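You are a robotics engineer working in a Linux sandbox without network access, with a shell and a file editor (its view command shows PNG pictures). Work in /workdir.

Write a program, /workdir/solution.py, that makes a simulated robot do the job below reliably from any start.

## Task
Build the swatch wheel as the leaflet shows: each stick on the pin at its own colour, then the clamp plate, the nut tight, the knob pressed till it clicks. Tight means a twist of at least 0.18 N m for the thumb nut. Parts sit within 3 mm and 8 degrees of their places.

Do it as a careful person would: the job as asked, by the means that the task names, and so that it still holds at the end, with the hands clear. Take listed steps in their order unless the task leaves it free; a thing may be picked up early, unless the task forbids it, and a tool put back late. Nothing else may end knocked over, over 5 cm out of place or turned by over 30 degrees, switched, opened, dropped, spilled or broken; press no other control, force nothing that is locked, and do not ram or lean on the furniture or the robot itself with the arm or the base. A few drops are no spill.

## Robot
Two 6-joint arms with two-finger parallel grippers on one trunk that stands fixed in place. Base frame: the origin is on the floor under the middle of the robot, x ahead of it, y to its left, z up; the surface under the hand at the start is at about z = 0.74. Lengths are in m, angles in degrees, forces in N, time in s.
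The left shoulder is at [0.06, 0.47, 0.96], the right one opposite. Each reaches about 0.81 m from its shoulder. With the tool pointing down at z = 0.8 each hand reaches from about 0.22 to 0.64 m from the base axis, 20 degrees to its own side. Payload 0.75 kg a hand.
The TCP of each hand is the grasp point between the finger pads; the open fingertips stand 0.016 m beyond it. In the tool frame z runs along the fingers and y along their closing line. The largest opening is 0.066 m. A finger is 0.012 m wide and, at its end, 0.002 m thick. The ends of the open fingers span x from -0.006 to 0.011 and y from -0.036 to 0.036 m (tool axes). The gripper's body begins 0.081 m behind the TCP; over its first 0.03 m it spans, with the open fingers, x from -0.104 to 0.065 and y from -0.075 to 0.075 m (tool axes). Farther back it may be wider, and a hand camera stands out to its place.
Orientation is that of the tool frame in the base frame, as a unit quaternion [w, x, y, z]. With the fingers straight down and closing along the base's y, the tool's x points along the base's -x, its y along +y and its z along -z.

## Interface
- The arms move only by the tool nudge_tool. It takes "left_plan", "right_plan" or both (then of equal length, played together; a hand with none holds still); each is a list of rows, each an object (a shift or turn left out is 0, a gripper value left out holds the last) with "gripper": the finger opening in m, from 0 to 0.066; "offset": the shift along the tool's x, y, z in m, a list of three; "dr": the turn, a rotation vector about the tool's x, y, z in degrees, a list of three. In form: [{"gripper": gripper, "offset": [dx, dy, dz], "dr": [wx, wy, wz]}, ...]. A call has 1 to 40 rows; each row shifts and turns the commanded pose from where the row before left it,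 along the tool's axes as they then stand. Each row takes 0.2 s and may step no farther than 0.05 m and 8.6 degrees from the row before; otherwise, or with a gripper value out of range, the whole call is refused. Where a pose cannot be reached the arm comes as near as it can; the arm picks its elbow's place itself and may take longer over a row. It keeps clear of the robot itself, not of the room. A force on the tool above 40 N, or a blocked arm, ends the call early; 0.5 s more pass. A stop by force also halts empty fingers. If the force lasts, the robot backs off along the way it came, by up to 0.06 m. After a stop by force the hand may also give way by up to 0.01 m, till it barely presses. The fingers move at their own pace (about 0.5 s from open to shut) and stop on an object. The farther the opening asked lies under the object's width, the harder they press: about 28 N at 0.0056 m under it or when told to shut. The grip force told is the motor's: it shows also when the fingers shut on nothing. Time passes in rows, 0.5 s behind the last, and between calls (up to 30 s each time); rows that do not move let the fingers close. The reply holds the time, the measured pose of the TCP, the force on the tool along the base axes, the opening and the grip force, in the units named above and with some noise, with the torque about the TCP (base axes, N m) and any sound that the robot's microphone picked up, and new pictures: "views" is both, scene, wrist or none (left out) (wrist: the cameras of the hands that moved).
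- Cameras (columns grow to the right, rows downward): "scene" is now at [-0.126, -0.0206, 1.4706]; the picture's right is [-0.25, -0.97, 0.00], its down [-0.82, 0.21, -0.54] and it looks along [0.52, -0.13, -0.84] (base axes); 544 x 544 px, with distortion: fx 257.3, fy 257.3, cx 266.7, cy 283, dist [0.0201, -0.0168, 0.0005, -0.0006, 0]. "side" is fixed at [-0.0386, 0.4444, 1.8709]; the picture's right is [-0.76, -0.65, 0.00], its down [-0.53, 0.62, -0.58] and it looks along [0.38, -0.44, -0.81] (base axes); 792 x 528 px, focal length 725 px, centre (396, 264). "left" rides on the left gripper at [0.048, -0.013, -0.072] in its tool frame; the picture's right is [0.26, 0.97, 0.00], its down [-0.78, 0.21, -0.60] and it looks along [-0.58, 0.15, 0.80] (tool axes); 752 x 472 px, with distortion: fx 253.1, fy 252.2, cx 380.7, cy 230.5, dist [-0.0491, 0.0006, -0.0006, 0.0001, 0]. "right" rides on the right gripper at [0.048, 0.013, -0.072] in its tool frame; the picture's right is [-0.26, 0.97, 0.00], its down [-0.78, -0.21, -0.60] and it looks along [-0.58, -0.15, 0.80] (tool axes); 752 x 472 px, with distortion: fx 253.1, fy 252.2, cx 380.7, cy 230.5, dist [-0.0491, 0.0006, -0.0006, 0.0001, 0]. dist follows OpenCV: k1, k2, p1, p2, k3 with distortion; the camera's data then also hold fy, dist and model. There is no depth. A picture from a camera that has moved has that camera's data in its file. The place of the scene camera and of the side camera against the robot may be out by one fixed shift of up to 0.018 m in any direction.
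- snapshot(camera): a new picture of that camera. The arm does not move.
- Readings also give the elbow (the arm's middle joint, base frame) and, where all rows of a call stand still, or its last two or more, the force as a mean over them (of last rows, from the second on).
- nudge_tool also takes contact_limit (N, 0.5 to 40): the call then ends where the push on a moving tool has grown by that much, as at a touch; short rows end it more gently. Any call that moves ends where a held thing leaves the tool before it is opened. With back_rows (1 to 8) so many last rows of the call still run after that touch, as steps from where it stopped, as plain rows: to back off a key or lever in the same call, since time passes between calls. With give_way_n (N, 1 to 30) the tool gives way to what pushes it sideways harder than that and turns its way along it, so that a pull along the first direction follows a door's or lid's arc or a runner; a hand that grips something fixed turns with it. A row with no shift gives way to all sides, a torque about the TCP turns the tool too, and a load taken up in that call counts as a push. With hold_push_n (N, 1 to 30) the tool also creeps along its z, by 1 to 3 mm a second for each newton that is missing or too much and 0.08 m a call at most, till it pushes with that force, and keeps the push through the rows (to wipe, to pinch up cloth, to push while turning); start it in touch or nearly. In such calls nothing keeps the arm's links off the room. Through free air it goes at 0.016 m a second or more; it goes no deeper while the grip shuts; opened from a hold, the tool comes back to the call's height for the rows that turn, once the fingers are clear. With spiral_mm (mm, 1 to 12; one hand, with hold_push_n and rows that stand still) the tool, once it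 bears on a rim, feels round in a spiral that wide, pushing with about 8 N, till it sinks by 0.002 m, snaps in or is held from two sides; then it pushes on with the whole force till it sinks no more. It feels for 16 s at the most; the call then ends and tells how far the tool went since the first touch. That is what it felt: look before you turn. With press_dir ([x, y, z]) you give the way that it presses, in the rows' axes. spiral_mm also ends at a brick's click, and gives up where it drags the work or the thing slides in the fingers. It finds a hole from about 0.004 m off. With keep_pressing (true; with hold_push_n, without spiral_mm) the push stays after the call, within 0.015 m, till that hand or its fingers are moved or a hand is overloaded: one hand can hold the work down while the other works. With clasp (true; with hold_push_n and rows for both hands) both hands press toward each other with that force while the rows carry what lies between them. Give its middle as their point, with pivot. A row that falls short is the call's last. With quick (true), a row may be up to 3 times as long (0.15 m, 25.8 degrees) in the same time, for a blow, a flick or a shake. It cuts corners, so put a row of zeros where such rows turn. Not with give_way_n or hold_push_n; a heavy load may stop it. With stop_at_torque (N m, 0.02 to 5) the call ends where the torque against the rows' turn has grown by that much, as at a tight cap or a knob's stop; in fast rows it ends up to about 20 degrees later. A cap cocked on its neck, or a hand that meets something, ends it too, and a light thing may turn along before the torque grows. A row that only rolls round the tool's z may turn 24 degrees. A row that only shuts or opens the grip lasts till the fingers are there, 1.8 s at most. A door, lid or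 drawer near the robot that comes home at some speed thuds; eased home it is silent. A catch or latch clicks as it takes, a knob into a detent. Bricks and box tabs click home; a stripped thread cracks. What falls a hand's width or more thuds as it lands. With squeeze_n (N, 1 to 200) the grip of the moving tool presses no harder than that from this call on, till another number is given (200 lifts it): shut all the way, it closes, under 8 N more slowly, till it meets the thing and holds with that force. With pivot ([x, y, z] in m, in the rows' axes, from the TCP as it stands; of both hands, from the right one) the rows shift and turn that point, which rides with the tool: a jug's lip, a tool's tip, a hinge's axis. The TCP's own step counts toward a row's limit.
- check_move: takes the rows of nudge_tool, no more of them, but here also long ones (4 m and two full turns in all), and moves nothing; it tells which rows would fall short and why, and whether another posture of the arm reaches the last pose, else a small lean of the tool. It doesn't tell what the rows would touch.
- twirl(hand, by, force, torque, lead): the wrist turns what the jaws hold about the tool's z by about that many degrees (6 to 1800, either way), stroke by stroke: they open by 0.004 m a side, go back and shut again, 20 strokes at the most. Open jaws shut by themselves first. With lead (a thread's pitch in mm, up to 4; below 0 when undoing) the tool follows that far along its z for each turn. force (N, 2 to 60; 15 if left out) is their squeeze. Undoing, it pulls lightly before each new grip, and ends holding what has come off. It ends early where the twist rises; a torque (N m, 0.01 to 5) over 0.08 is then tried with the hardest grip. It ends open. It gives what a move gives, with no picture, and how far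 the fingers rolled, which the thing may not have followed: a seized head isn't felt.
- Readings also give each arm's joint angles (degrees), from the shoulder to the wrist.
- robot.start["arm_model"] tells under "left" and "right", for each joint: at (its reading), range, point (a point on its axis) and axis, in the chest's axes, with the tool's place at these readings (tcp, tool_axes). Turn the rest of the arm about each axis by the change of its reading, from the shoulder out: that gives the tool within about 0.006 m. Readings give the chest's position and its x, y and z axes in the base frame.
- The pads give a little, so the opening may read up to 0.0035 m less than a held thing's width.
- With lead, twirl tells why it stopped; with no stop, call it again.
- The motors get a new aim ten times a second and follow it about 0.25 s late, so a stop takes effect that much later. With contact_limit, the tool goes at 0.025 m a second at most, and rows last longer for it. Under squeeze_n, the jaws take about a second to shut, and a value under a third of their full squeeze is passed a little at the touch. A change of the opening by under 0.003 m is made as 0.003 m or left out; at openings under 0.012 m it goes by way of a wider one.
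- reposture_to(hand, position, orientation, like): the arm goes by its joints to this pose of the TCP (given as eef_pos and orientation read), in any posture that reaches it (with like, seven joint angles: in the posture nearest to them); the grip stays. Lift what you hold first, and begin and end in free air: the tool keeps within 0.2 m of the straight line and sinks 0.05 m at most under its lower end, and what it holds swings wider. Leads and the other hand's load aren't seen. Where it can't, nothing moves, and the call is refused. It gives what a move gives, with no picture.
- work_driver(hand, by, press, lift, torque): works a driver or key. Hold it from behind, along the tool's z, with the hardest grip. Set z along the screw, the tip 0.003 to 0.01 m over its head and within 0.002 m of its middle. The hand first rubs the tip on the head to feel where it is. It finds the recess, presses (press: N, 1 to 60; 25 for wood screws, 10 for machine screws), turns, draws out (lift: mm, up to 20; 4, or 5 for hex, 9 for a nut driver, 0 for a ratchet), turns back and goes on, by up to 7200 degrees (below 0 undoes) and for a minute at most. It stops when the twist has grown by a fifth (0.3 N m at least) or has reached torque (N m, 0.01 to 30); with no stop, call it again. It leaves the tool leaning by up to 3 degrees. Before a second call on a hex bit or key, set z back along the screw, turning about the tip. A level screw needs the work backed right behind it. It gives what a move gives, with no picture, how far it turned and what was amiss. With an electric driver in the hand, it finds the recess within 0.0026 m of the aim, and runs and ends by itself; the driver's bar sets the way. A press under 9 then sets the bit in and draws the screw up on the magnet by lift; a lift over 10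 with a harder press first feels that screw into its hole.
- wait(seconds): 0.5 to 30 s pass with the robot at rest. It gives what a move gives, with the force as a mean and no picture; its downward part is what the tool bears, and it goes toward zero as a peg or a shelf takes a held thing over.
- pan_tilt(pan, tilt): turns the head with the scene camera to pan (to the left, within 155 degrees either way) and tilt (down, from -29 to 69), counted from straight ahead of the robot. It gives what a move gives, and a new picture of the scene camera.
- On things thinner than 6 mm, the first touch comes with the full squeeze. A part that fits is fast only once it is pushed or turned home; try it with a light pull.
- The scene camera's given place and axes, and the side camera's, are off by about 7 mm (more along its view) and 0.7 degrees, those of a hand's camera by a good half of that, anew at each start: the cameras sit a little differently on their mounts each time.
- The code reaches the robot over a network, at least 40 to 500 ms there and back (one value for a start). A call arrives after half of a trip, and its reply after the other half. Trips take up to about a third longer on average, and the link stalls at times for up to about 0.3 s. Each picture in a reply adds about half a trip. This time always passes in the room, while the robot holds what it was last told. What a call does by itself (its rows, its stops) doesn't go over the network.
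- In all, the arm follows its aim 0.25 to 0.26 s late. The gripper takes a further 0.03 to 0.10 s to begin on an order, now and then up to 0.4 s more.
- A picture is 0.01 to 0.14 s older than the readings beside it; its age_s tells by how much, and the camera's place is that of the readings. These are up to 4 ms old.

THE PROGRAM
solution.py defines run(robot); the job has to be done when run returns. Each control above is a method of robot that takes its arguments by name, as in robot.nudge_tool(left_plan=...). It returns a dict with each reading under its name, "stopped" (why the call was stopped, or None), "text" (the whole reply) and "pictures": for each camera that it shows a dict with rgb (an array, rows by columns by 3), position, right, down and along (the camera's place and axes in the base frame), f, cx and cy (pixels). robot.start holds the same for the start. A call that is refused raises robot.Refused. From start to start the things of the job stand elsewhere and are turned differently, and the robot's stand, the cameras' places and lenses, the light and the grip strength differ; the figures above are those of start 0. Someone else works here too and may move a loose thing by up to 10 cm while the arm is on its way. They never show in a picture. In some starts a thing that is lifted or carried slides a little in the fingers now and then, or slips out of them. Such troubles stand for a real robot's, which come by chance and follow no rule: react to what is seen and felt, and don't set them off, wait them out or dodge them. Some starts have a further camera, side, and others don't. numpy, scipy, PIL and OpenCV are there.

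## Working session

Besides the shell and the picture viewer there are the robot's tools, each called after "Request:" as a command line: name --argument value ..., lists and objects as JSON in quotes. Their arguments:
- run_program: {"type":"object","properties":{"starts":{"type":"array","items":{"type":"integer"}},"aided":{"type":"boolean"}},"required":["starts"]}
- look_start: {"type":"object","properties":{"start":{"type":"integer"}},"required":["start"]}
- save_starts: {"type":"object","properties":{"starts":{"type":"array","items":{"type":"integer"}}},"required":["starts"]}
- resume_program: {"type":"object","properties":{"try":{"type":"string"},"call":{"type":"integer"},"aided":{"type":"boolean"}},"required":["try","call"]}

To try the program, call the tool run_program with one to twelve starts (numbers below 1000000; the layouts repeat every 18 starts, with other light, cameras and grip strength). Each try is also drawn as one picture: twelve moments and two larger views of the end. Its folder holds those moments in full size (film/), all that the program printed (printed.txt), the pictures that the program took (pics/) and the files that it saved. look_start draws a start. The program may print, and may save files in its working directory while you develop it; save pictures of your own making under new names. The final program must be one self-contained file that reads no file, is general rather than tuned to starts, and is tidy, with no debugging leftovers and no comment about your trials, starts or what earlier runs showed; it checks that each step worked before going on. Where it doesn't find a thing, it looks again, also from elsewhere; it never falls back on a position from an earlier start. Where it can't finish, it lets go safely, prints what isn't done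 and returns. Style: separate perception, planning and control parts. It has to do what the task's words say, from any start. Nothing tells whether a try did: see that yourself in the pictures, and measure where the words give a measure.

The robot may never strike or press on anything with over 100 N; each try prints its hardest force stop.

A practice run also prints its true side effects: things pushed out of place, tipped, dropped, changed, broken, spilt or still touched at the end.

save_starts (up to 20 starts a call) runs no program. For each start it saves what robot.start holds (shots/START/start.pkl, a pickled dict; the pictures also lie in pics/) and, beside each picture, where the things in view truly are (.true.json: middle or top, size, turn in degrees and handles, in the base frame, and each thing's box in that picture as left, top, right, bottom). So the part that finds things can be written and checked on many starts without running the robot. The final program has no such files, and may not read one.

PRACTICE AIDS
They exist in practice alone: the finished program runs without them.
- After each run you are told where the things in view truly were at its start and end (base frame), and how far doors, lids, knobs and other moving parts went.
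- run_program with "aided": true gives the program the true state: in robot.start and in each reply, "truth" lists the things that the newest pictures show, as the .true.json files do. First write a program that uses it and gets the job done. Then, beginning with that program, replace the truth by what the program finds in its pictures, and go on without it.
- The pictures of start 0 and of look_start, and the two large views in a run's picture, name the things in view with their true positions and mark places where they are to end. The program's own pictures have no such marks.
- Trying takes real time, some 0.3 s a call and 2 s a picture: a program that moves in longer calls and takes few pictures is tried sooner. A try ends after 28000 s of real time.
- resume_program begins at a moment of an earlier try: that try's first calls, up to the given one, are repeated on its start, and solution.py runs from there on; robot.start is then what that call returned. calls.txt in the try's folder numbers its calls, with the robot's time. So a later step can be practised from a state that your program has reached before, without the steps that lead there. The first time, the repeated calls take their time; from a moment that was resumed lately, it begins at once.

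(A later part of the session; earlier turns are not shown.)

View /workdir/v/scenes0.png

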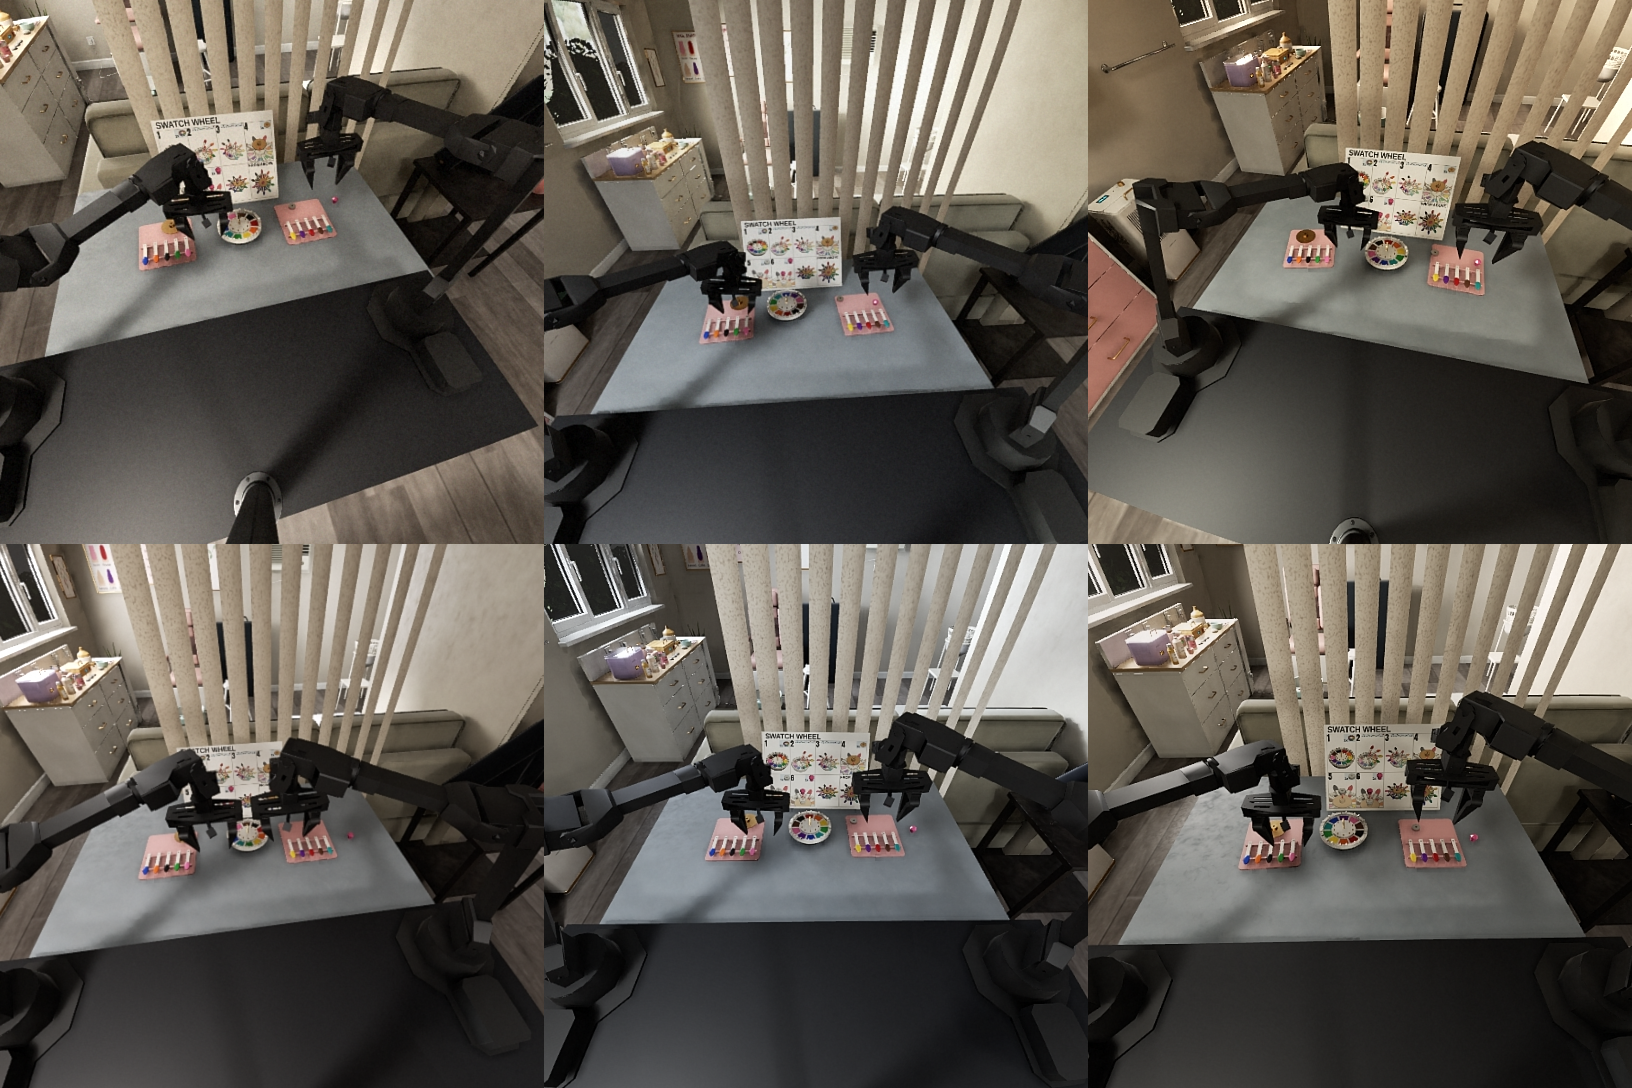

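View /workdir/v/a.png

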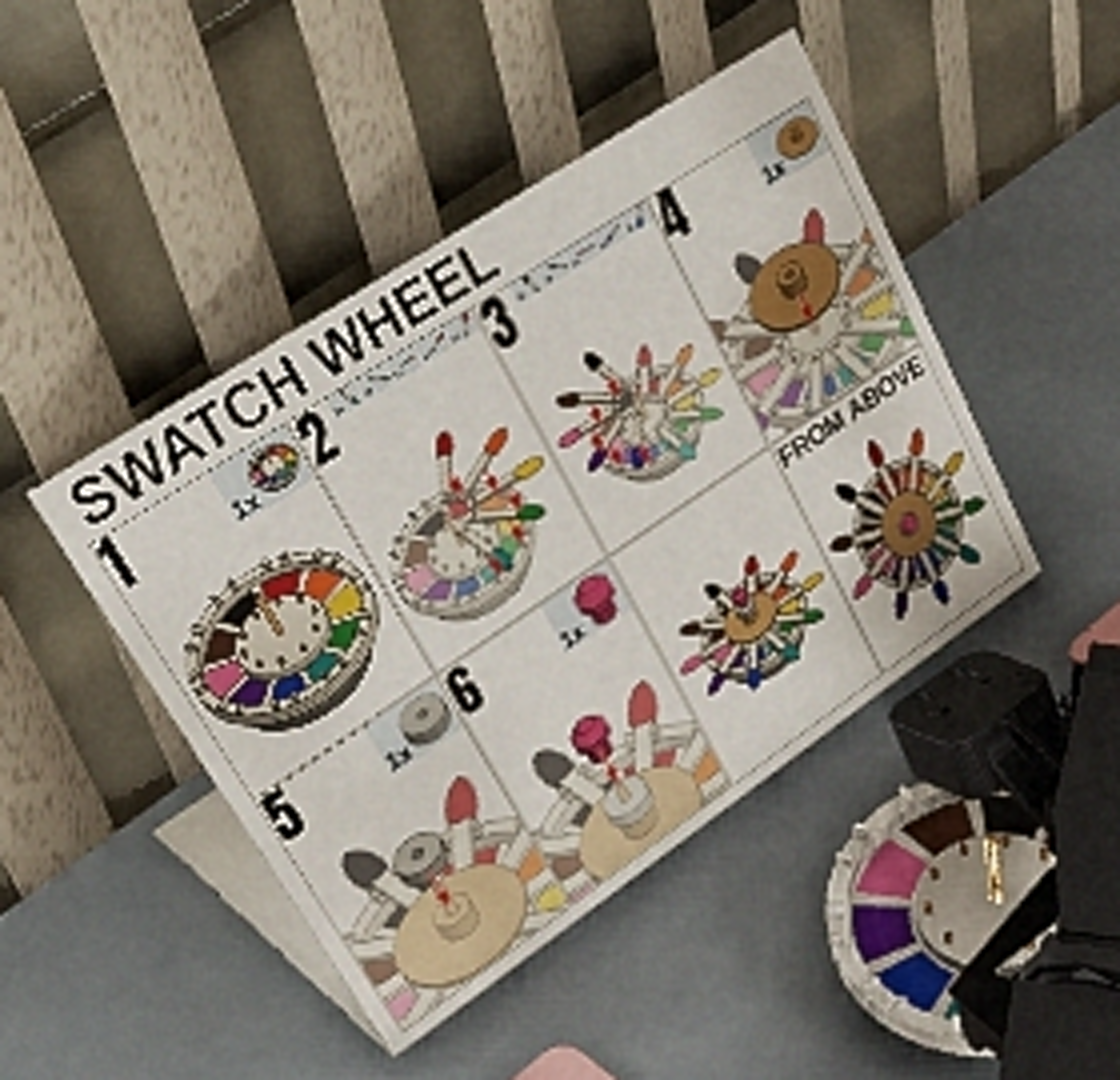

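```bash
cd /workdir; ls; python3 -c "
import cv2,numpy as np
ims=[cv2.imread(f'shots/{i}/pics/000_side.png') for i in range(18)]
rows=[np.hstack(ims[1+2*r:1+2*r+2]) for r in range(2)]
cv2.imwrite(f'v/a.png',np.vstack(rows))
"
```

```text
pics
shots
start0
v
```

View /workdir/v/a.png

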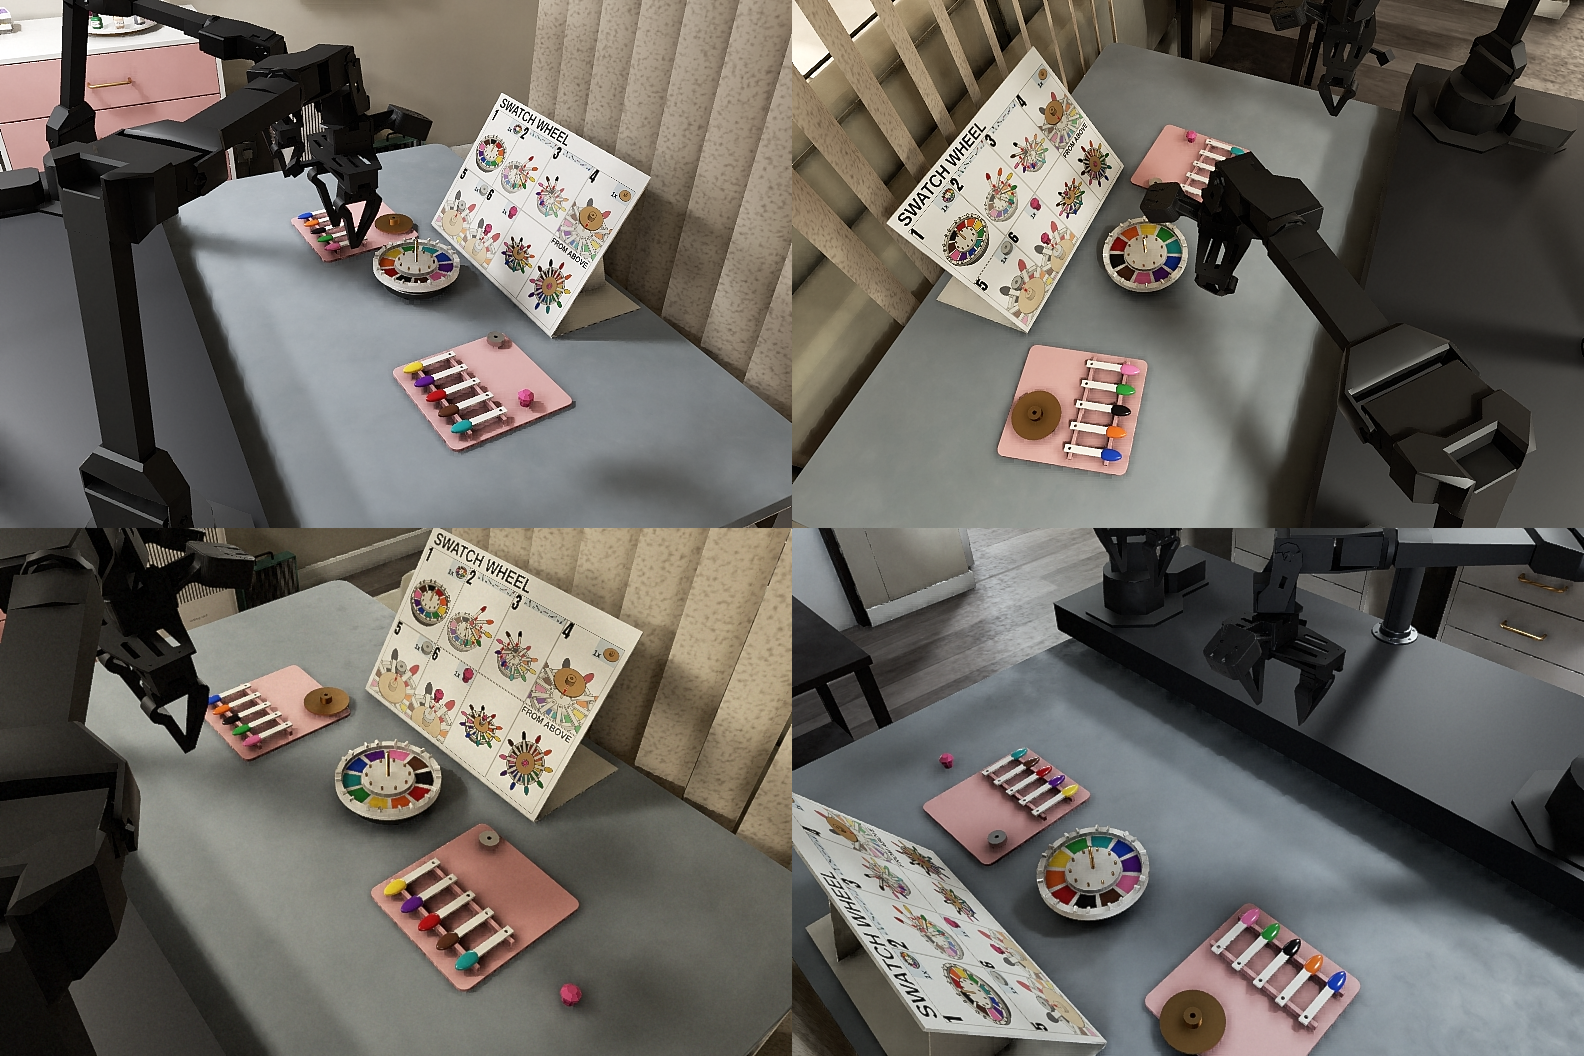

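```bash
cd /workdir; python3 -c "
import cv2,numpy as np,json
out=[]
for i in range(18):
    im=cv2.imread(f'shots/{i}/pics/000_side.png')
    for t in json.load(open(f'shots/{i}/pics/000_side.true.json'))['things']:
        if t['name']=='swatch wheel base':
            l,tp,r,b=t['box']; cx=(l+r)//2; cy=(tp+b)//2; h=int(max(r-l,b-tp)*0.6)
            print(i,r-l,b-tp)
            c=cv2.getRectSubPix(im,(2*h,2*h),(cx,cy))
            out.append((r-l,cv2.resize(c,(540,540),interpolation=cv2.INTER_CUBIC)))
out.sort(key=lambda x:-x[0])
o=[x[1] for x in out[:6]]
cv2.imwrite('v/a.png',np.vstack([np.hstack(o[:3]),np.hstack(o[3:])]))
"
```

```text
0 57 69
1 87 63
2 85 76
3 106 86
4 113 97
5 101 75
6 74 72
7 100 98
8 95 79
9 86 76
10 100 84
11 85 78
12 93 75
13 107 87
14 92 83
15 81 71
16 88 74
17 88 67
```

View /workdir/v/a.png

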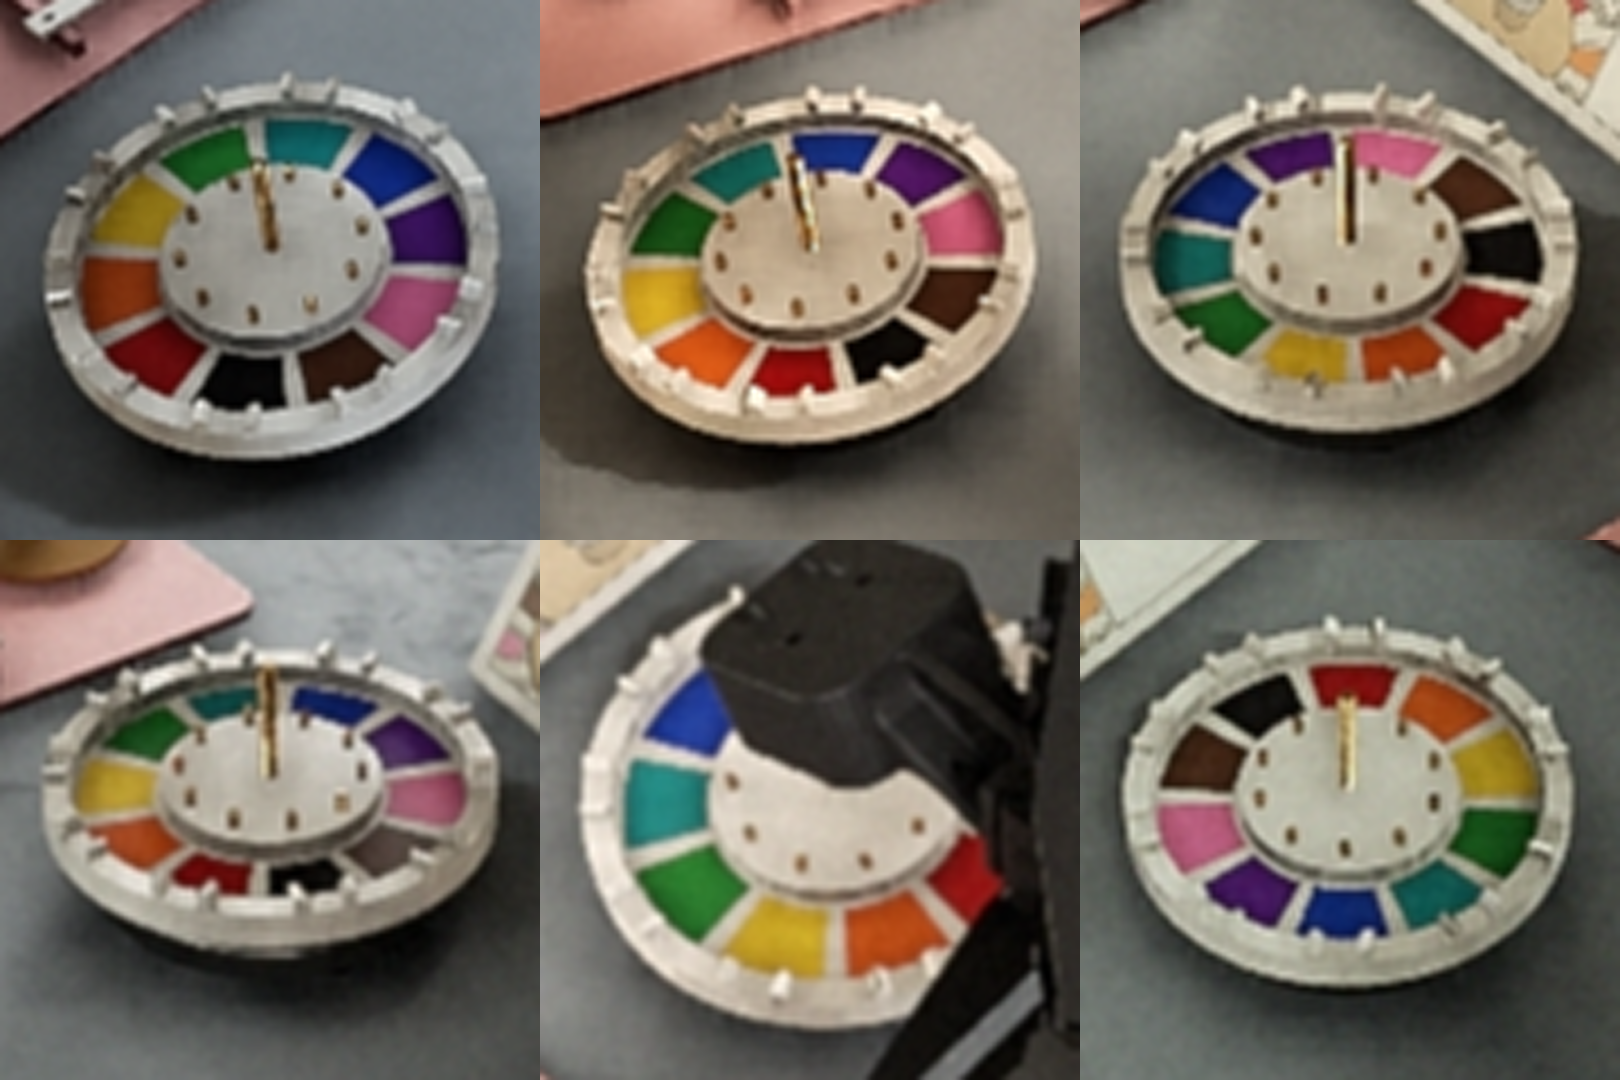

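```bash
cd /workdir; mkdir -p dev; cat > dev/base.py <<'EOF'
import numpy as np, cv2, pickle, time
from scipy.spatial.transform import Rotation as Rot
np.set_printoptions(precision=4, suppress=True, linewidth=160)
def q2R(q): return Rot.from_quat([q[1],q[2],q[3],q[0]]).as_matrix()
def rv(v): return Rot.from_rotvec(v).as_matrix()
def logR(R): return Rot.from_matrix(R).as_rotvec()
DOWN=np.diag([-1.,1,-1])
def Rz(a): return rv([0,0,np.radians(a)])
def tool(yaw,tilt=0,tdir=None):
    """fingers down, camera looking toward heading yaw; tilt leans the fingers toward heading tdir"""
    if tdir is None: tdir=yaw
    t=np.radians(tdir); ax=np.array([np.sin(t),-np.cos(t),0])
    return rv(ax*np.radians(tilt))@Rz(yaw)@DOWN
def rows_between(p0,R0,p1,R1,step=0.03,turn=7.0,n=None):
    w=logR(R0.T@R1)
    if n is None: n=max(1,int(np.ceil(max(np.linalg.norm(p1-p0)/step,np.degrees(np.linalg.norm(w))/turn))))
    rows=[];R=R0
    for k in range(n):
        rows.append({'offset':(R.T@(p1-p0)/n).tolist(),'dr':np.degrees(w/n).tolist()})
        R=R@rv(w/n)
    return rows
class Dev:
    def __init__(s,robot):
        s.r=robot; s.last=robot.start; s.log=[('start',None,robot.start)]
        s.cmd={h:s.pose(h) for h in('left','right')}
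    def pose(s,h,rep=None):
        rep=rep or s.last
        return np.array(rep[h+'_eef_pos']),q2R(rep[h+'_orientation'])
    def call(s,name,**kw):
        rep=getattr(s.r,name)(**kw)
        s.log.append((name,kw,rep))
        if 'left_eef_pos' in rep or 'right_eef_pos' in rep:
            d=dict(s.last); d.update(rep); s.last=d
        return rep
    def go(s,h,p,R=None,grip=None,step=0.03,turn=7.0,still=0,quiet=False,**kw):
        p0,R0=s.cmd[h]; p=np.array(p,float); R=R0 if R is None else R
        rows=rows_between(p0,R0,p,R,step,turn)
        if grip is not None: rows[0]['gripper']=grip
        rows+=[{}]*still
        views=kw.pop('views',None)
        while rows:
            k=dict(kw)
            if views and len(rows)<=40: k['views']=views
            rep=s.call('nudge_tool',**{h+'_plan':rows[:40]},**k); rows=rows[40:]
            if rep['stopped']: break
        s.cmd[h]=(p,R)
        pm,Rm=s.pose(h)
        if not quiet: print(len(s.log)-1,'go',h,p,'err mm',np.round((pm-p)*1e3,1),'deg',np.round(np.degrees(logR(Rm@R.T)),1),'F',s.last[h+'_force'],'q',s.last[h+'_joint angles'],'gap',s.last[h+'_finger_gap'],s.last[h+'_grasp_force'],rep['stopped'] or '')
        if rep['stopped']: s.cmd[h]=(pm,Rm)
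        return rep
    def snap(s,c): return s.call('snapshot',camera=c)
    def save(s):
        pickle.dump(s.log,open('log.pkl','wb'))
def truth(rep,name): return [t for t in rep['truth'] if t['name']==name]
EOF
cat > dev/e1.py <<'EOF'
def run(robot):
    d=Dev(robot)
    try:
        print(robot.start['truth'] if 'truth' in robot.start else None)
        r=d.go('left',[0.36,0.30,0.95],tool(0)); print(r['text']); print(r.keys())
        r=d.go('left',[0.36,0.30,0.95],tool(0),still=3); print(r['text'])
        r=d.go('right',[0.36,-0.36,0.95],tool(0))
        r=d.snap('scene'); print(r['text']); print(r.keys())
        p,R=d.cmd['right']
        for tgt,RR in (([0.546,-0.109,0.85],tool(0)),([0.57,0.0,0.80],tool(0)),([0.57,0.0,0.80],tool(45,30))):
            r=d.call('check_move',right_plan=rows_between(p,R,np.array(tgt),RR,n=1)); print(r['text'])
        d.go('right',[0.47,-0.36,0.85],tool(0),views='wrist')
        d.go('right',[0.50,-0.36,0.80],tool(0),views='wrist')
        d.go('right',[0.60,-0.34,0.80],tool(0),views='wrist')
        d.go('right',[0.45,-0.22,0.90],tool(45))
        d.go('right',[0.50,-0.15,0.87],tool(45),views='wrist')
        d.go('right',[0.43,-0.20,0.80],tool(45,25),views='wrist')
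        d.go('right',[0.42,-0.21,0.775],tool(45,45),views='wrist')
        d.go('right',[0.45,-0.2,0.90],tool(20,10))
        d.go('right',[0.58,-0.15,0.93],tool(0,20),views='wrist')
        d.go('right',[0.62,-0.10,0.95],tool(0,25),views='wrist')
        d.go('right',[0.40,-0.36,0.95],tool(0))
        d.go('left',[0.47,0.16,0.85],tool(0),views='wrist')
        d.go('left',[0.56,0.16,0.82],tool(-20,10),views='wrist')
        d.go('left',[0.36,0.30,0.95],tool(0))
    finally:
        d.save()
EOF
cat dev/base.py dev/e1.py > solution.py
```

```text
(no output)
```

Request:
run_program --starts '[0]' --aided true

```text
start 0: the program ran to its end; ended at 34 s after 21 calls; force stops 0; side effects: none; picture: runs/002_start0/film.png
truly, at the start (base frame, m): swatch wheel base middle [0.546, -0.109, 0.784], turned 180.0 degrees; swatch stick middle [0.495, -0.36, 0.759], turned -180.0 degrees; swatch stick middle [0.509, 0.19, 0.759], turned -180.0 degrees; swatch stick middle [0.495, -0.29, 0.759], turned -180.0 degrees; swatch stick middle [0.509, 0.12, 0.759], turned -180.0 degrees; swatch stick middle [0.495, -0.43, 0.759], turned -180.0 degrees; swatch stick middle [0.508, 0.225, 0.759], turned -180.0 degrees; swatch stick middle [0.495, -0.325, 0.759], turned -180.0 degrees; swatch stick middle [0.509, 0.085, 0.759], turned -180.0 degrees; swatch stick middle [0.495, -0.395, 0.759], turned -180.0 degrees; swatch stick middle [0.509, 0.155, 0.759], turned -180.0 degrees; clamp plate middle [0.628, 0.13, 0.756], turned -112.0 degrees; thumb nut middle [0.62, -0.334, 0.752], turned 38.0 degrees; gem knob middle [0.616, -0.514, 0.752], turned -162.0 degrees; right swatch board middle [0.545, -0.36, 0.748], turned -90.0 degrees; left swatch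 board middle [0.558, 0.156, 0.748], turned -90.0 degrees
truly, at the end (base frame, m): swatch wheel base middle [0.546, -0.109, 0.784], turned 180.0 degrees; swatch stick middle [0.495, -0.36, 0.759], turned -180.0 degrees; swatch stick middle [0.509, 0.19, 0.759], turned -180.0 degrees; swatch stick middle [0.495, -0.29, 0.759], turned -180.0 degrees; swatch stick middle [0.509, 0.12, 0.759], turned -180.0 degrees; swatch stick middle [0.495, -0.43, 0.759], turned -180.0 degrees; swatch stick middle [0.508, 0.225, 0.759], turned -180.0 degrees; swatch stick middle [0.495, -0.325, 0.759], turned -180.0 degrees; swatch stick middle [0.509, 0.085, 0.759], turned -180.0 degrees; swatch stick middle [0.495, -0.395, 0.759], turned -180.0 degrees; swatch stick middle [0.509, 0.155, 0.759], turned -180.0 degrees; clamp plate middle [0.628, 0.13, 0.756], turned -112.0 degrees; thumb nut middle [0.62, -0.334, 0.752], turned 38.0 degrees; gem knob middle [0.616, -0.514, 0.752], turned -162.0 degrees; right swatch board middle [0.545, -0.36, 0.748], turned -90.0 degrees; left swatch board middle [0.558, 0.156, 0.748], turned -90.0 degrees
 last pose from here; it does with the tool turned by [11.0, -11.0, 0.0] degrees about the base axes)
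right hand would fall short: row 1 (row 1: joint 2 at its end (1 is at the shoulder); short by 0.105 m and 0.0 degrees; no clear posture reaches the last pose from here)
every row is in reach
8 go right [ 0.47 -0.36  0.85] err mm [-4.5  0.2  3.7] deg [0.  0.  0.2] F [-8.7, -2.2, 1.7] q [15.2, 22.1, 0.0, 100.6, 0.1, 57.3, 14.8] gap 0.066 0.1 
9 go right [ 0.5  -0.36  0.8 ] err mm [-3.5  0.6  3.9] deg [0.1 0.1 0.2] F [-9.0, -2.6, 2.0] q [14.2, 32.1, 0.0, 94.5, 0.1, 53.6, 13.8] gap 0.066 0.0 
10 go right [ 0.6  -0.34  0.8 ] err mm [-1.6  1.   2.5] deg [ 0.1 -0.2  0.2] F [-15.2, -3.5, 1.0] q [13.6, 51.0, 0.0, 58.5, 0.1, 70.4, 13.4] gap 0.066 0.0 
11 go right [ 0.45 -0.22  0.9 ] err mm [  0.7  -0.6 -12.2] deg [-0.9  1.  -0.4] F [9.8, 5.7, -1.8] q [32.7, 27.1, 0.0, 84.9, -0.3, 69.3, -11.9] gap 0.066 0.1 
12 go right [ 0.5  -0.15  0.87] err mm [ 0.3 -1.   2.3] deg [-0.2 -0.2  0.2] F [-13.2, -9.8, -1.1] q [36.0, 43.7, 0.0, 58.5, -0.3, 77.8, -9.1] gap 0.066 0.0 
13 go right [ 0.43 -0.2   0.8 ] err mm [ -1.4  -0.9 -10. ] deg [-1.   1.1  0.3] F [8.1, 6.1, -6.1] q [34.2, 26.1, 0.0, 114.0, 15.2, 17.4, -24.8] gap 0.066 0.1 
14 go right [ 0.42  -0.21   0.775] err mm [4.7 6.6 6.6] deg [-9.7  9.7  0.6] F [6.7, 5.1, -5.7] q [33.4, 26.1, 0.0, 120.6, 67.0, 6.9, -77.3] gap 0.066 0.0 
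15 go right [ 0.45 -0.2   0.9 ] err mm [ -26.    -6.1 -119.2] deg [ 11.  -17.4  24.6] F [4.5, 2.7, -6.1] q [33.4, 26.0, 0.0, 120.7, 60.4, 6.7, -70.2] gap 0.066 0.1 
16 go right [ 0.58 -0.15  0.93] err mm [-71.   28.5 -53.4] deg [ 11.5 -18.8  24.2] F [-7.1, -7.4, 1.9] q [39.0, 27.5, 0.0, 97.5, -13.7, 14.3, 27.8] gap 0.066 0.0 
17 go right [ 0.62 -0.1   0.95] err mm [-102.    32.5  -36. ] deg [ 11.3 -18.6  24. ] F [-6.4, -7.4, 1.3] q [44.0, 30.0, 0.0, 87.2, -25.8, 19.2, 42.3] gap 0.066 0.1 
18 go right [ 0.4  -0.36  0.95] err mm [  44.   -14.3 -150. ] deg [ 11.9 -18.7  24.2] F [4.5, 1.6, -2.2] q [7.4, 18.8, 0.0, 124.3, 35.4, 23.0, -48.3] gap 0.066 0.1 
19 go left [0.47 0.16 0.85] err mm [-0.9  1.3  6.1] deg [-0.8 -0.3  0.2] F [-10.0, 8.3, -1.3] q [36.9, 37.4, 0.0, 73.4, 0.5, 68.6, 36.8] gap 0.066 0.0 
20 go left [0.56 0.16 0.82] err mm [-4.5 -1.7  5.9] deg [-0.8  0.2  0.2] F [-11.1, 7.7, 1.3] q [32.7, 48.8, 0.0, 58.7, -1.6, 62.6, 13.5] gap 0.066 0.1 
21 go left [0.36 0.3  0.95] err mm [ 1.  -1.4 -5.6] deg [-0.5  0.2 -0.8] F [7.8, -5.4, -1.4] q [29.4, 1.8, 0.0, 110.4, 0.5, 67.8, 28.4] gap 0.066 0.0
```

```bash
cd /workdir; ls runs runs/002_start0 runs/002_start0/pics; cut -c1-600 runs/002_start0/printed.txt | head -90; cat runs/002_start0/calls.txt | cut -c1-300
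```

```text
runs:
002_start0

runs/002_start0:
calls.txt
film
film.png
log.pkl
pics
printed.txt
solution.py

runs/002_start0/pics:
000_left.json
000_left.png
000_right.json
000_right.png
000_scene.json
000_scene.png
000_side.json
000_side.png
005_scene.json
005_scene.png
009_right.json
009_right.png
010_right.json
010_right.png
011_right.json
011_right.png
014_right.json
014_right.png
015_right.json
015_right.png
017_right.json
017_right.png
019_right.json
019_right.png
020_right.json
020_right.png
023_left.json
023_left.png
025_left.json
025_left.png
[{'name': 'swatch wheel base', 'centre': [0.546, -0.109, 0.784], 'size': [0.158, 0.158, 0.089], 'yaw': 180.0, 'tilt': 0, 'foot_top_z': [0.74, 0.829]}, {'name': 'swatch stick', 'centre': [0.495, -0.36, 0.759], 'size': [0.091, 0.018, 0.006], 'yaw': -180.0, 'tilt': 0, 'foot_top_z': [0.756, 0.762]}, {'name': 'swatch stick', 'centre': [0.509, 0.19, 0.759], 'size': [0.091, 0.018, 0.006], 'yaw': -180.0, 'tilt': 0, 'foot_top_z': [0.756, 0.762]}, {'name': 'swatch stick', 'centre': [0.495, -0.29, 0.759], 'size': [0.091, 0.018, 0.006], 'yaw': -180.0, 'tilt': 0, 'foot_top_z': [0.756, 0.762]}, {'name': 'sw
1 go left [0.36 0.3  0.95] err mm [ 0.5 -1.3 -4.8] deg [0.  0.8 0. ] F [8.1, -5.2, -0.4] q [29.5, 2.1, 0.0, 110.0, 0.5, 68.6, 29.3] gap 0.066 0.0 
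clock: 2.8
left_eef_pos: [0.3605, 0.2987, 0.9452]
left_orientation: [-0.007, 0.0, 1.0, 0.0]
left_force: [8.1, -5.2, -0.4]
left_ft_torque: [0.17, 0.18, 0.02]
left_finger_gap: 0.066
left_grasp_force: 0.0
left_joint angles: [29.5, 2.1, 0.0, 110.0, 0.5, 68.6, 29.3]
left_elbow: [0.121, 0.4351, 1.258]
right_eef_pos: [0.401, -0.3245, 1.0259]
right_orientation: [-0.004, -0.001, 1.0, -0.003]
right_force: [2.5, 0.0, 0.4]
right_ft_torque: [0.07, -0.01, 0.03]
right_finger_gap: 0.066
right_grasp_force: 0.0
right_joint angles: [23.2, 2.9, 0.0, 93.0, -0.1, 84.7, 23.0]
right_elbow: [0.129, -0.4411, 1.2571]
left joints allow a turn about the tool's z of: [200.0, -140.0]
chest position: [0.0, 0.0001, 0.96]
chest axes: [[1.0, 0.0, 0.0], [0.0, 1.0, 0.0], [0.0, 0.0, 1.0]]
head pan, tilt: [-14.3, 57.5]
dict_keys(['stopped', 'text', 'clock', 'left_eef_pos', 'left_orientation', 'left_force', 'left_ft_torque', 'left_finger_gap', 'left_grasp_force', 'left_joint angles', 'left_elbow', 'right_eef_pos', 'right_orientation', 'right_force', 'right_ft_torque', 'right_finger_gap', 'right_grasp_force', 'right_joint angles', 'right_elbow', "left joints allow a turn about the tool's z of", 'chest position', 'chest axes', 'head pan, tilt', 'truth', 'pictures'])
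2 go left [0.36 0.3  0.95] err mm [ 0.8  0.3 -4.7] deg [-0.1  0.7  0.1] F [8.6, -5.7, 0.5] q [29.2, 1.9, 0.0, 110.2, 0.5, 68.5, 29.1] gap 0.066 0.0 
clock: 4.3
left_eef_pos: [0.3608, 0.3003, 0.9453]
left_orientation: [-0.006, -0.001, 1.0, -0.001]
left_force: [8.6, -5.7, 0.5]
left_mean force: [8.45, -5.35, 0.16]
left_ft_torque: [0.18, 0.21, -0.03]
left_finger_gap: 0.066
left_grasp_force: 0.0
left_joint angles: [29.2, 1.9, 0.0, 110.2, 0.5, 68.5, 29.1]
left_elbow: [0.1211, 0.436, 1.2581]
right_eef_pos: [0.401, -0.3245, 1.0259]
right_orientation: [-0.004, -0.001, 1.0, -0.003]
right_force: [2.4, 0.7, 1.0]
right_mean force: [1.88, 0.06, 0.38]
right_ft_torque: [0.06, -0.06, 0.05]
right_finger_gap: 0.066
right_grasp_force: 0.1
right_joint angles: [23.2, 2.9, 0.0, 93.0, -0.1, 84.7, 23.0]
right_elbow: [0.129, -0.4411, 1.2571]
left joints allow a turn about the tool's z of: [200.0, -140.0]
chest position: [0.0, 0.0001, 0.96]
chest axes: [[1.0, 0.0, 0.0], [0.0, 1.0, 0.0], [0.0, 0.0, 1.0]]
head pan, tilt: [-14.3, 57.5]
3 go right [ 0.36 -0.36  0.95] err mm [ 0.7  1.3 -3.2] deg [-0.2  0.9  0.2] F [9.3, 3.6, -0.1] q [20.3, -2.3, 0.0, 115.0, 0.0, 68.3, 20.0] gap 0.066 0.1 
taken
dict_keys(['stopped', 'text', 'taken', 'truth', 'pictures'])
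right hand would fall short: row 1 (row 1: joint 2 at its end (1 is at the shoulder); short by 0.009 m and 0.0 degrees; no clear posture reaches the last pose from here; it does with the tool turned by [11.0, -11.0, 0.0] degrees about the base axes)
right hand would fall short: row 1 (row 1: joint 2 at its end (1 is at the shoulder); short by 0.105 m and 0.0 degrees; no clear posture reaches the last pose from here)
every row is in reach
8 go right [ 0.47 -0.36  0.85] err mm [-4.5  0.2  3.7] deg [0.  0.  0.2] F [-8.7, -2.2, 1.7] q [15.2, 22.1, 0.0, 100.6, 0.1, 57.3, 14.8] gap 0.066 0.1 
9 go right [ 0.5  -0.36  0.8 ] err mm [-3.5  0.6  3.9] deg [0.1 0.1 0.2] F [-9.0, -2.6, 2.0] q [14.2, 32.1, 0.0, 94.5, 0.1, 53.6, 13.8] gap 0.066 0.0 
10 go right [ 0.6  -0.34  0.8 ] err mm [-1.6  1.   2.5] deg [ 0.1 -0.2  0.2] F [-15.2, -3.5, 1.0] q [13.6, 51.0, 0.0, 58.5, 0.1, 70.4, 13.4] gap 0.066 0.0 
11 go right [ 0.45 -0.22  0.9 ] err mm [  0.7  -0.6 -12.2] deg [-0.9  1.  -0.4] F [9.8, 5.7, -1.8] q [32.7, 27.1, 0.0, 84.9, -0.3, 69.3, -11.9] gap 0.066 0.1 
12 go right [ 0.5  -0.15  0.87] err mm [ 0.3 -1.   2.3] deg [-0.2 -0.2  0.2] F [-13.2, -9.8, -1.1] q [36.0, 43.7, 0.0, 58.5, -0.3, 77.8, -9.1] gap 0.066 0.0 
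13 go right [ 0.43 -0.2   0.8 ] err mm [ -1.4  -0.9 -10. ] deg [-1.   1.1  0.3] F [8.1, 6.1, -6.1] q [34.2, 26.1, 0.0, 114.0, 15.2, 17.4, -24.8] gap 0.066 0.1 
14 go right [ 0.42  -0.21   0.775] err mm [4.7 6.6 6.6] deg [-9.7  9.7  0.6] F [6.7, 5.1, -5.7] q [33.4, 26.1, 0.0, 120.6, 67.0, 6.9, -77.3] gap 0.066 0.0 
15 go right [ 0.45 -0.2   0.9 ] err mm [ -26.    -6.1 -119.2] deg [ 11.  -17.4  24.6] F [4.5, 2.7, -6.1] q [33.4, 26.0, 0.0, 120.7, 60.4, 6.7, -70.2] gap 0.066 0.1 
16 go right [ 0.58 -0.15  0.93] err mm [-71.   28.5 -53.4] deg [ 11.5 -18.8  24.2] F [-7.1, -7.4, 1.9] q [39.0, 27.5, 0.0, 97.5, -13.7, 14.3, 27.8] gap 0.066 0.0 
17 go right [ 0.62 -0.1   0.95] err mm [-102.    32.5  -36. ] deg [ 11.3 -18.6  24. ] F [-6.4, -7.4, 1.3] q [44.0, 30.0, 0.0, 87.2, -25.8, 19.2, 42.3] gap 0.066 0.1 
18 go right [ 0.4  -0.36  0.95] err mm [  44.   -14.3 -150. ] deg [ 11.9 -18.7  24.2] F [4.5, 1.6, -2.2] q [7.4, 18.8, 0.0, 124.3, 35.4, 23.0, -48.3] gap 0.066 0.1 
19 go left [0.47 0.16 0.85] err mm [-0.9  1.3  6.1] deg [-0.8 -0.3  0.2] F [-10.0, 8.3, -1.3] q [36.9, 37.4, 0.0, 73.4, 0.5, 68.6, 36.8] gap 0.066 0.0 
20 go left [0.56 0.16 0.82] err mm [-4.5 -1.7  5.9] deg [-0.8  0.2  0.2] F [-11.1, 7.7, 1.3] q [32.7, 48.8, 0.0, 58.7, -1.6, 62.6, 13.5] gap 0.066 0.1 
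21 go left [0.36 0.3  0.95] err mm [ 1.  -1.4 -5.6] deg [-0.5  0.2 -0.8] F [7.8, -5.4, -1.4] q [29.4, 1.8, 0.0, 110.4, 0.5, 67.8, 28.4] gap 0.066 0.0 
1 2.8 s nudge_tool
2 4.3 s nudge_tool
3 5.9 s nudge_tool
4 6.2 s snapshot
5 6.5 s check_move
6 6.8 s check_move
7 7.0 s check_move
8 8.8 s nudge_tool
9 10.1 s nudge_tool
10 11.8 s nudge_tool
11 14.4 s nudge_tool
12 16.1 s nudge_tool
13 17.9 s nudge_tool
14 19.4 s nudge_tool
15 20.5 s nudge_tool
16 22.3 s nudge_tool
17 24.1 s nudge_tool
18 27.4 s nudge_tool
19 29.6 s nudge_tool
20 31.2 s nudge_tool
21 34.1 s nudge_tool
```

View /workdir/runs/002_start0/film.png

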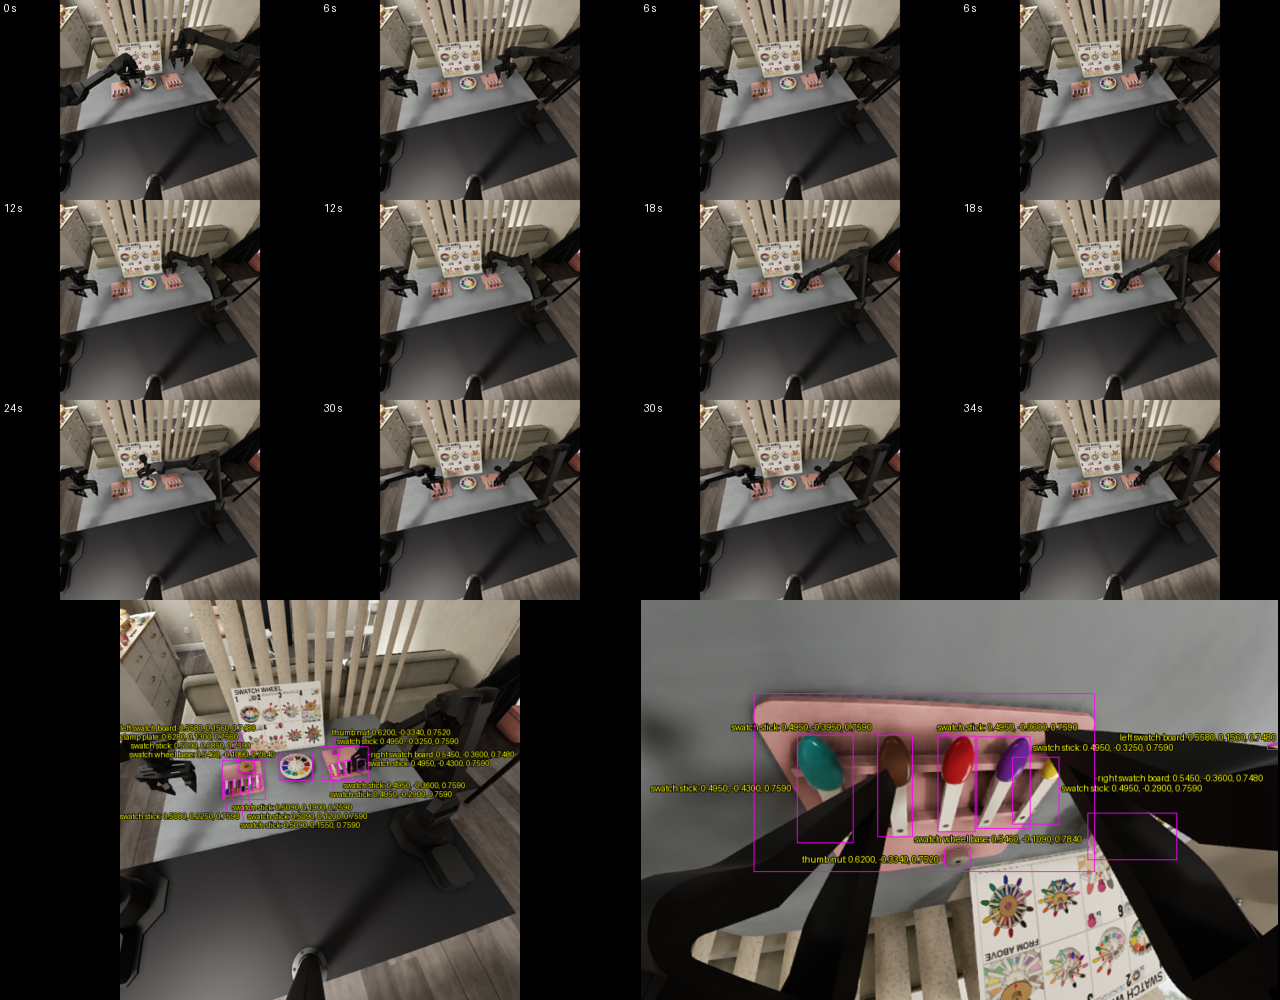

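```bash
cd /workdir; cat > dev/mont.py <<'EOF'
import sys,cv2,numpy as np
# mont.py out cols scale rot180 files...
out,cols,sc,rot=sys.argv[1],int(sys.argv[2]),float(sys.argv[3]),int(sys.argv[4])
ims=[]
for f in sys.argv[5:]:
    crop=None
    if ':' in f: f,c=f.split(':'); crop=[int(x) for x in c.split(',')]
    im=cv2.imread(f)
    if crop: im=im[crop[1]:crop[3],crop[0]:crop[2]]
    if rot: im=im[::-1,::-1]
    im=cv2.resize(im,None,fx=sc,fy=sc,interpolation=cv2.INTER_CUBIC if sc>=1 else cv2.INTER_AREA)
    cv2.putText(im,f.split('/')[-1][:-4],(4,14),0,0.5,(0,255,255),1); ims.append(im)
H=max(i.shape[0] for i in ims);W=max(i.shape[1] for i in ims)
ims=[cv2.copyMakeBorder(i,0,H-i.shape[0],0,W-i.shape[1],0) for i in ims]
while len(ims)%cols: ims.append(np.zeros_like(ims[0]))
cv2.imwrite(out,np.vstack([np.hstack(ims[i:i+cols]) for i in range(0,len(ims),cols)]))
EOF
P=runs/002_start0/pics; python3 dev/mont.py v/a.png 2 1 1 $P/009_right.png $P/010_right.png $P/011_right.png $P/014_right.png $P/015_right.png $P/025_left.png;  python3 dev/mont.py v/b.png 2 1 1 $P/019_right.png $P/020_right.png
```

```text
(no output)
```

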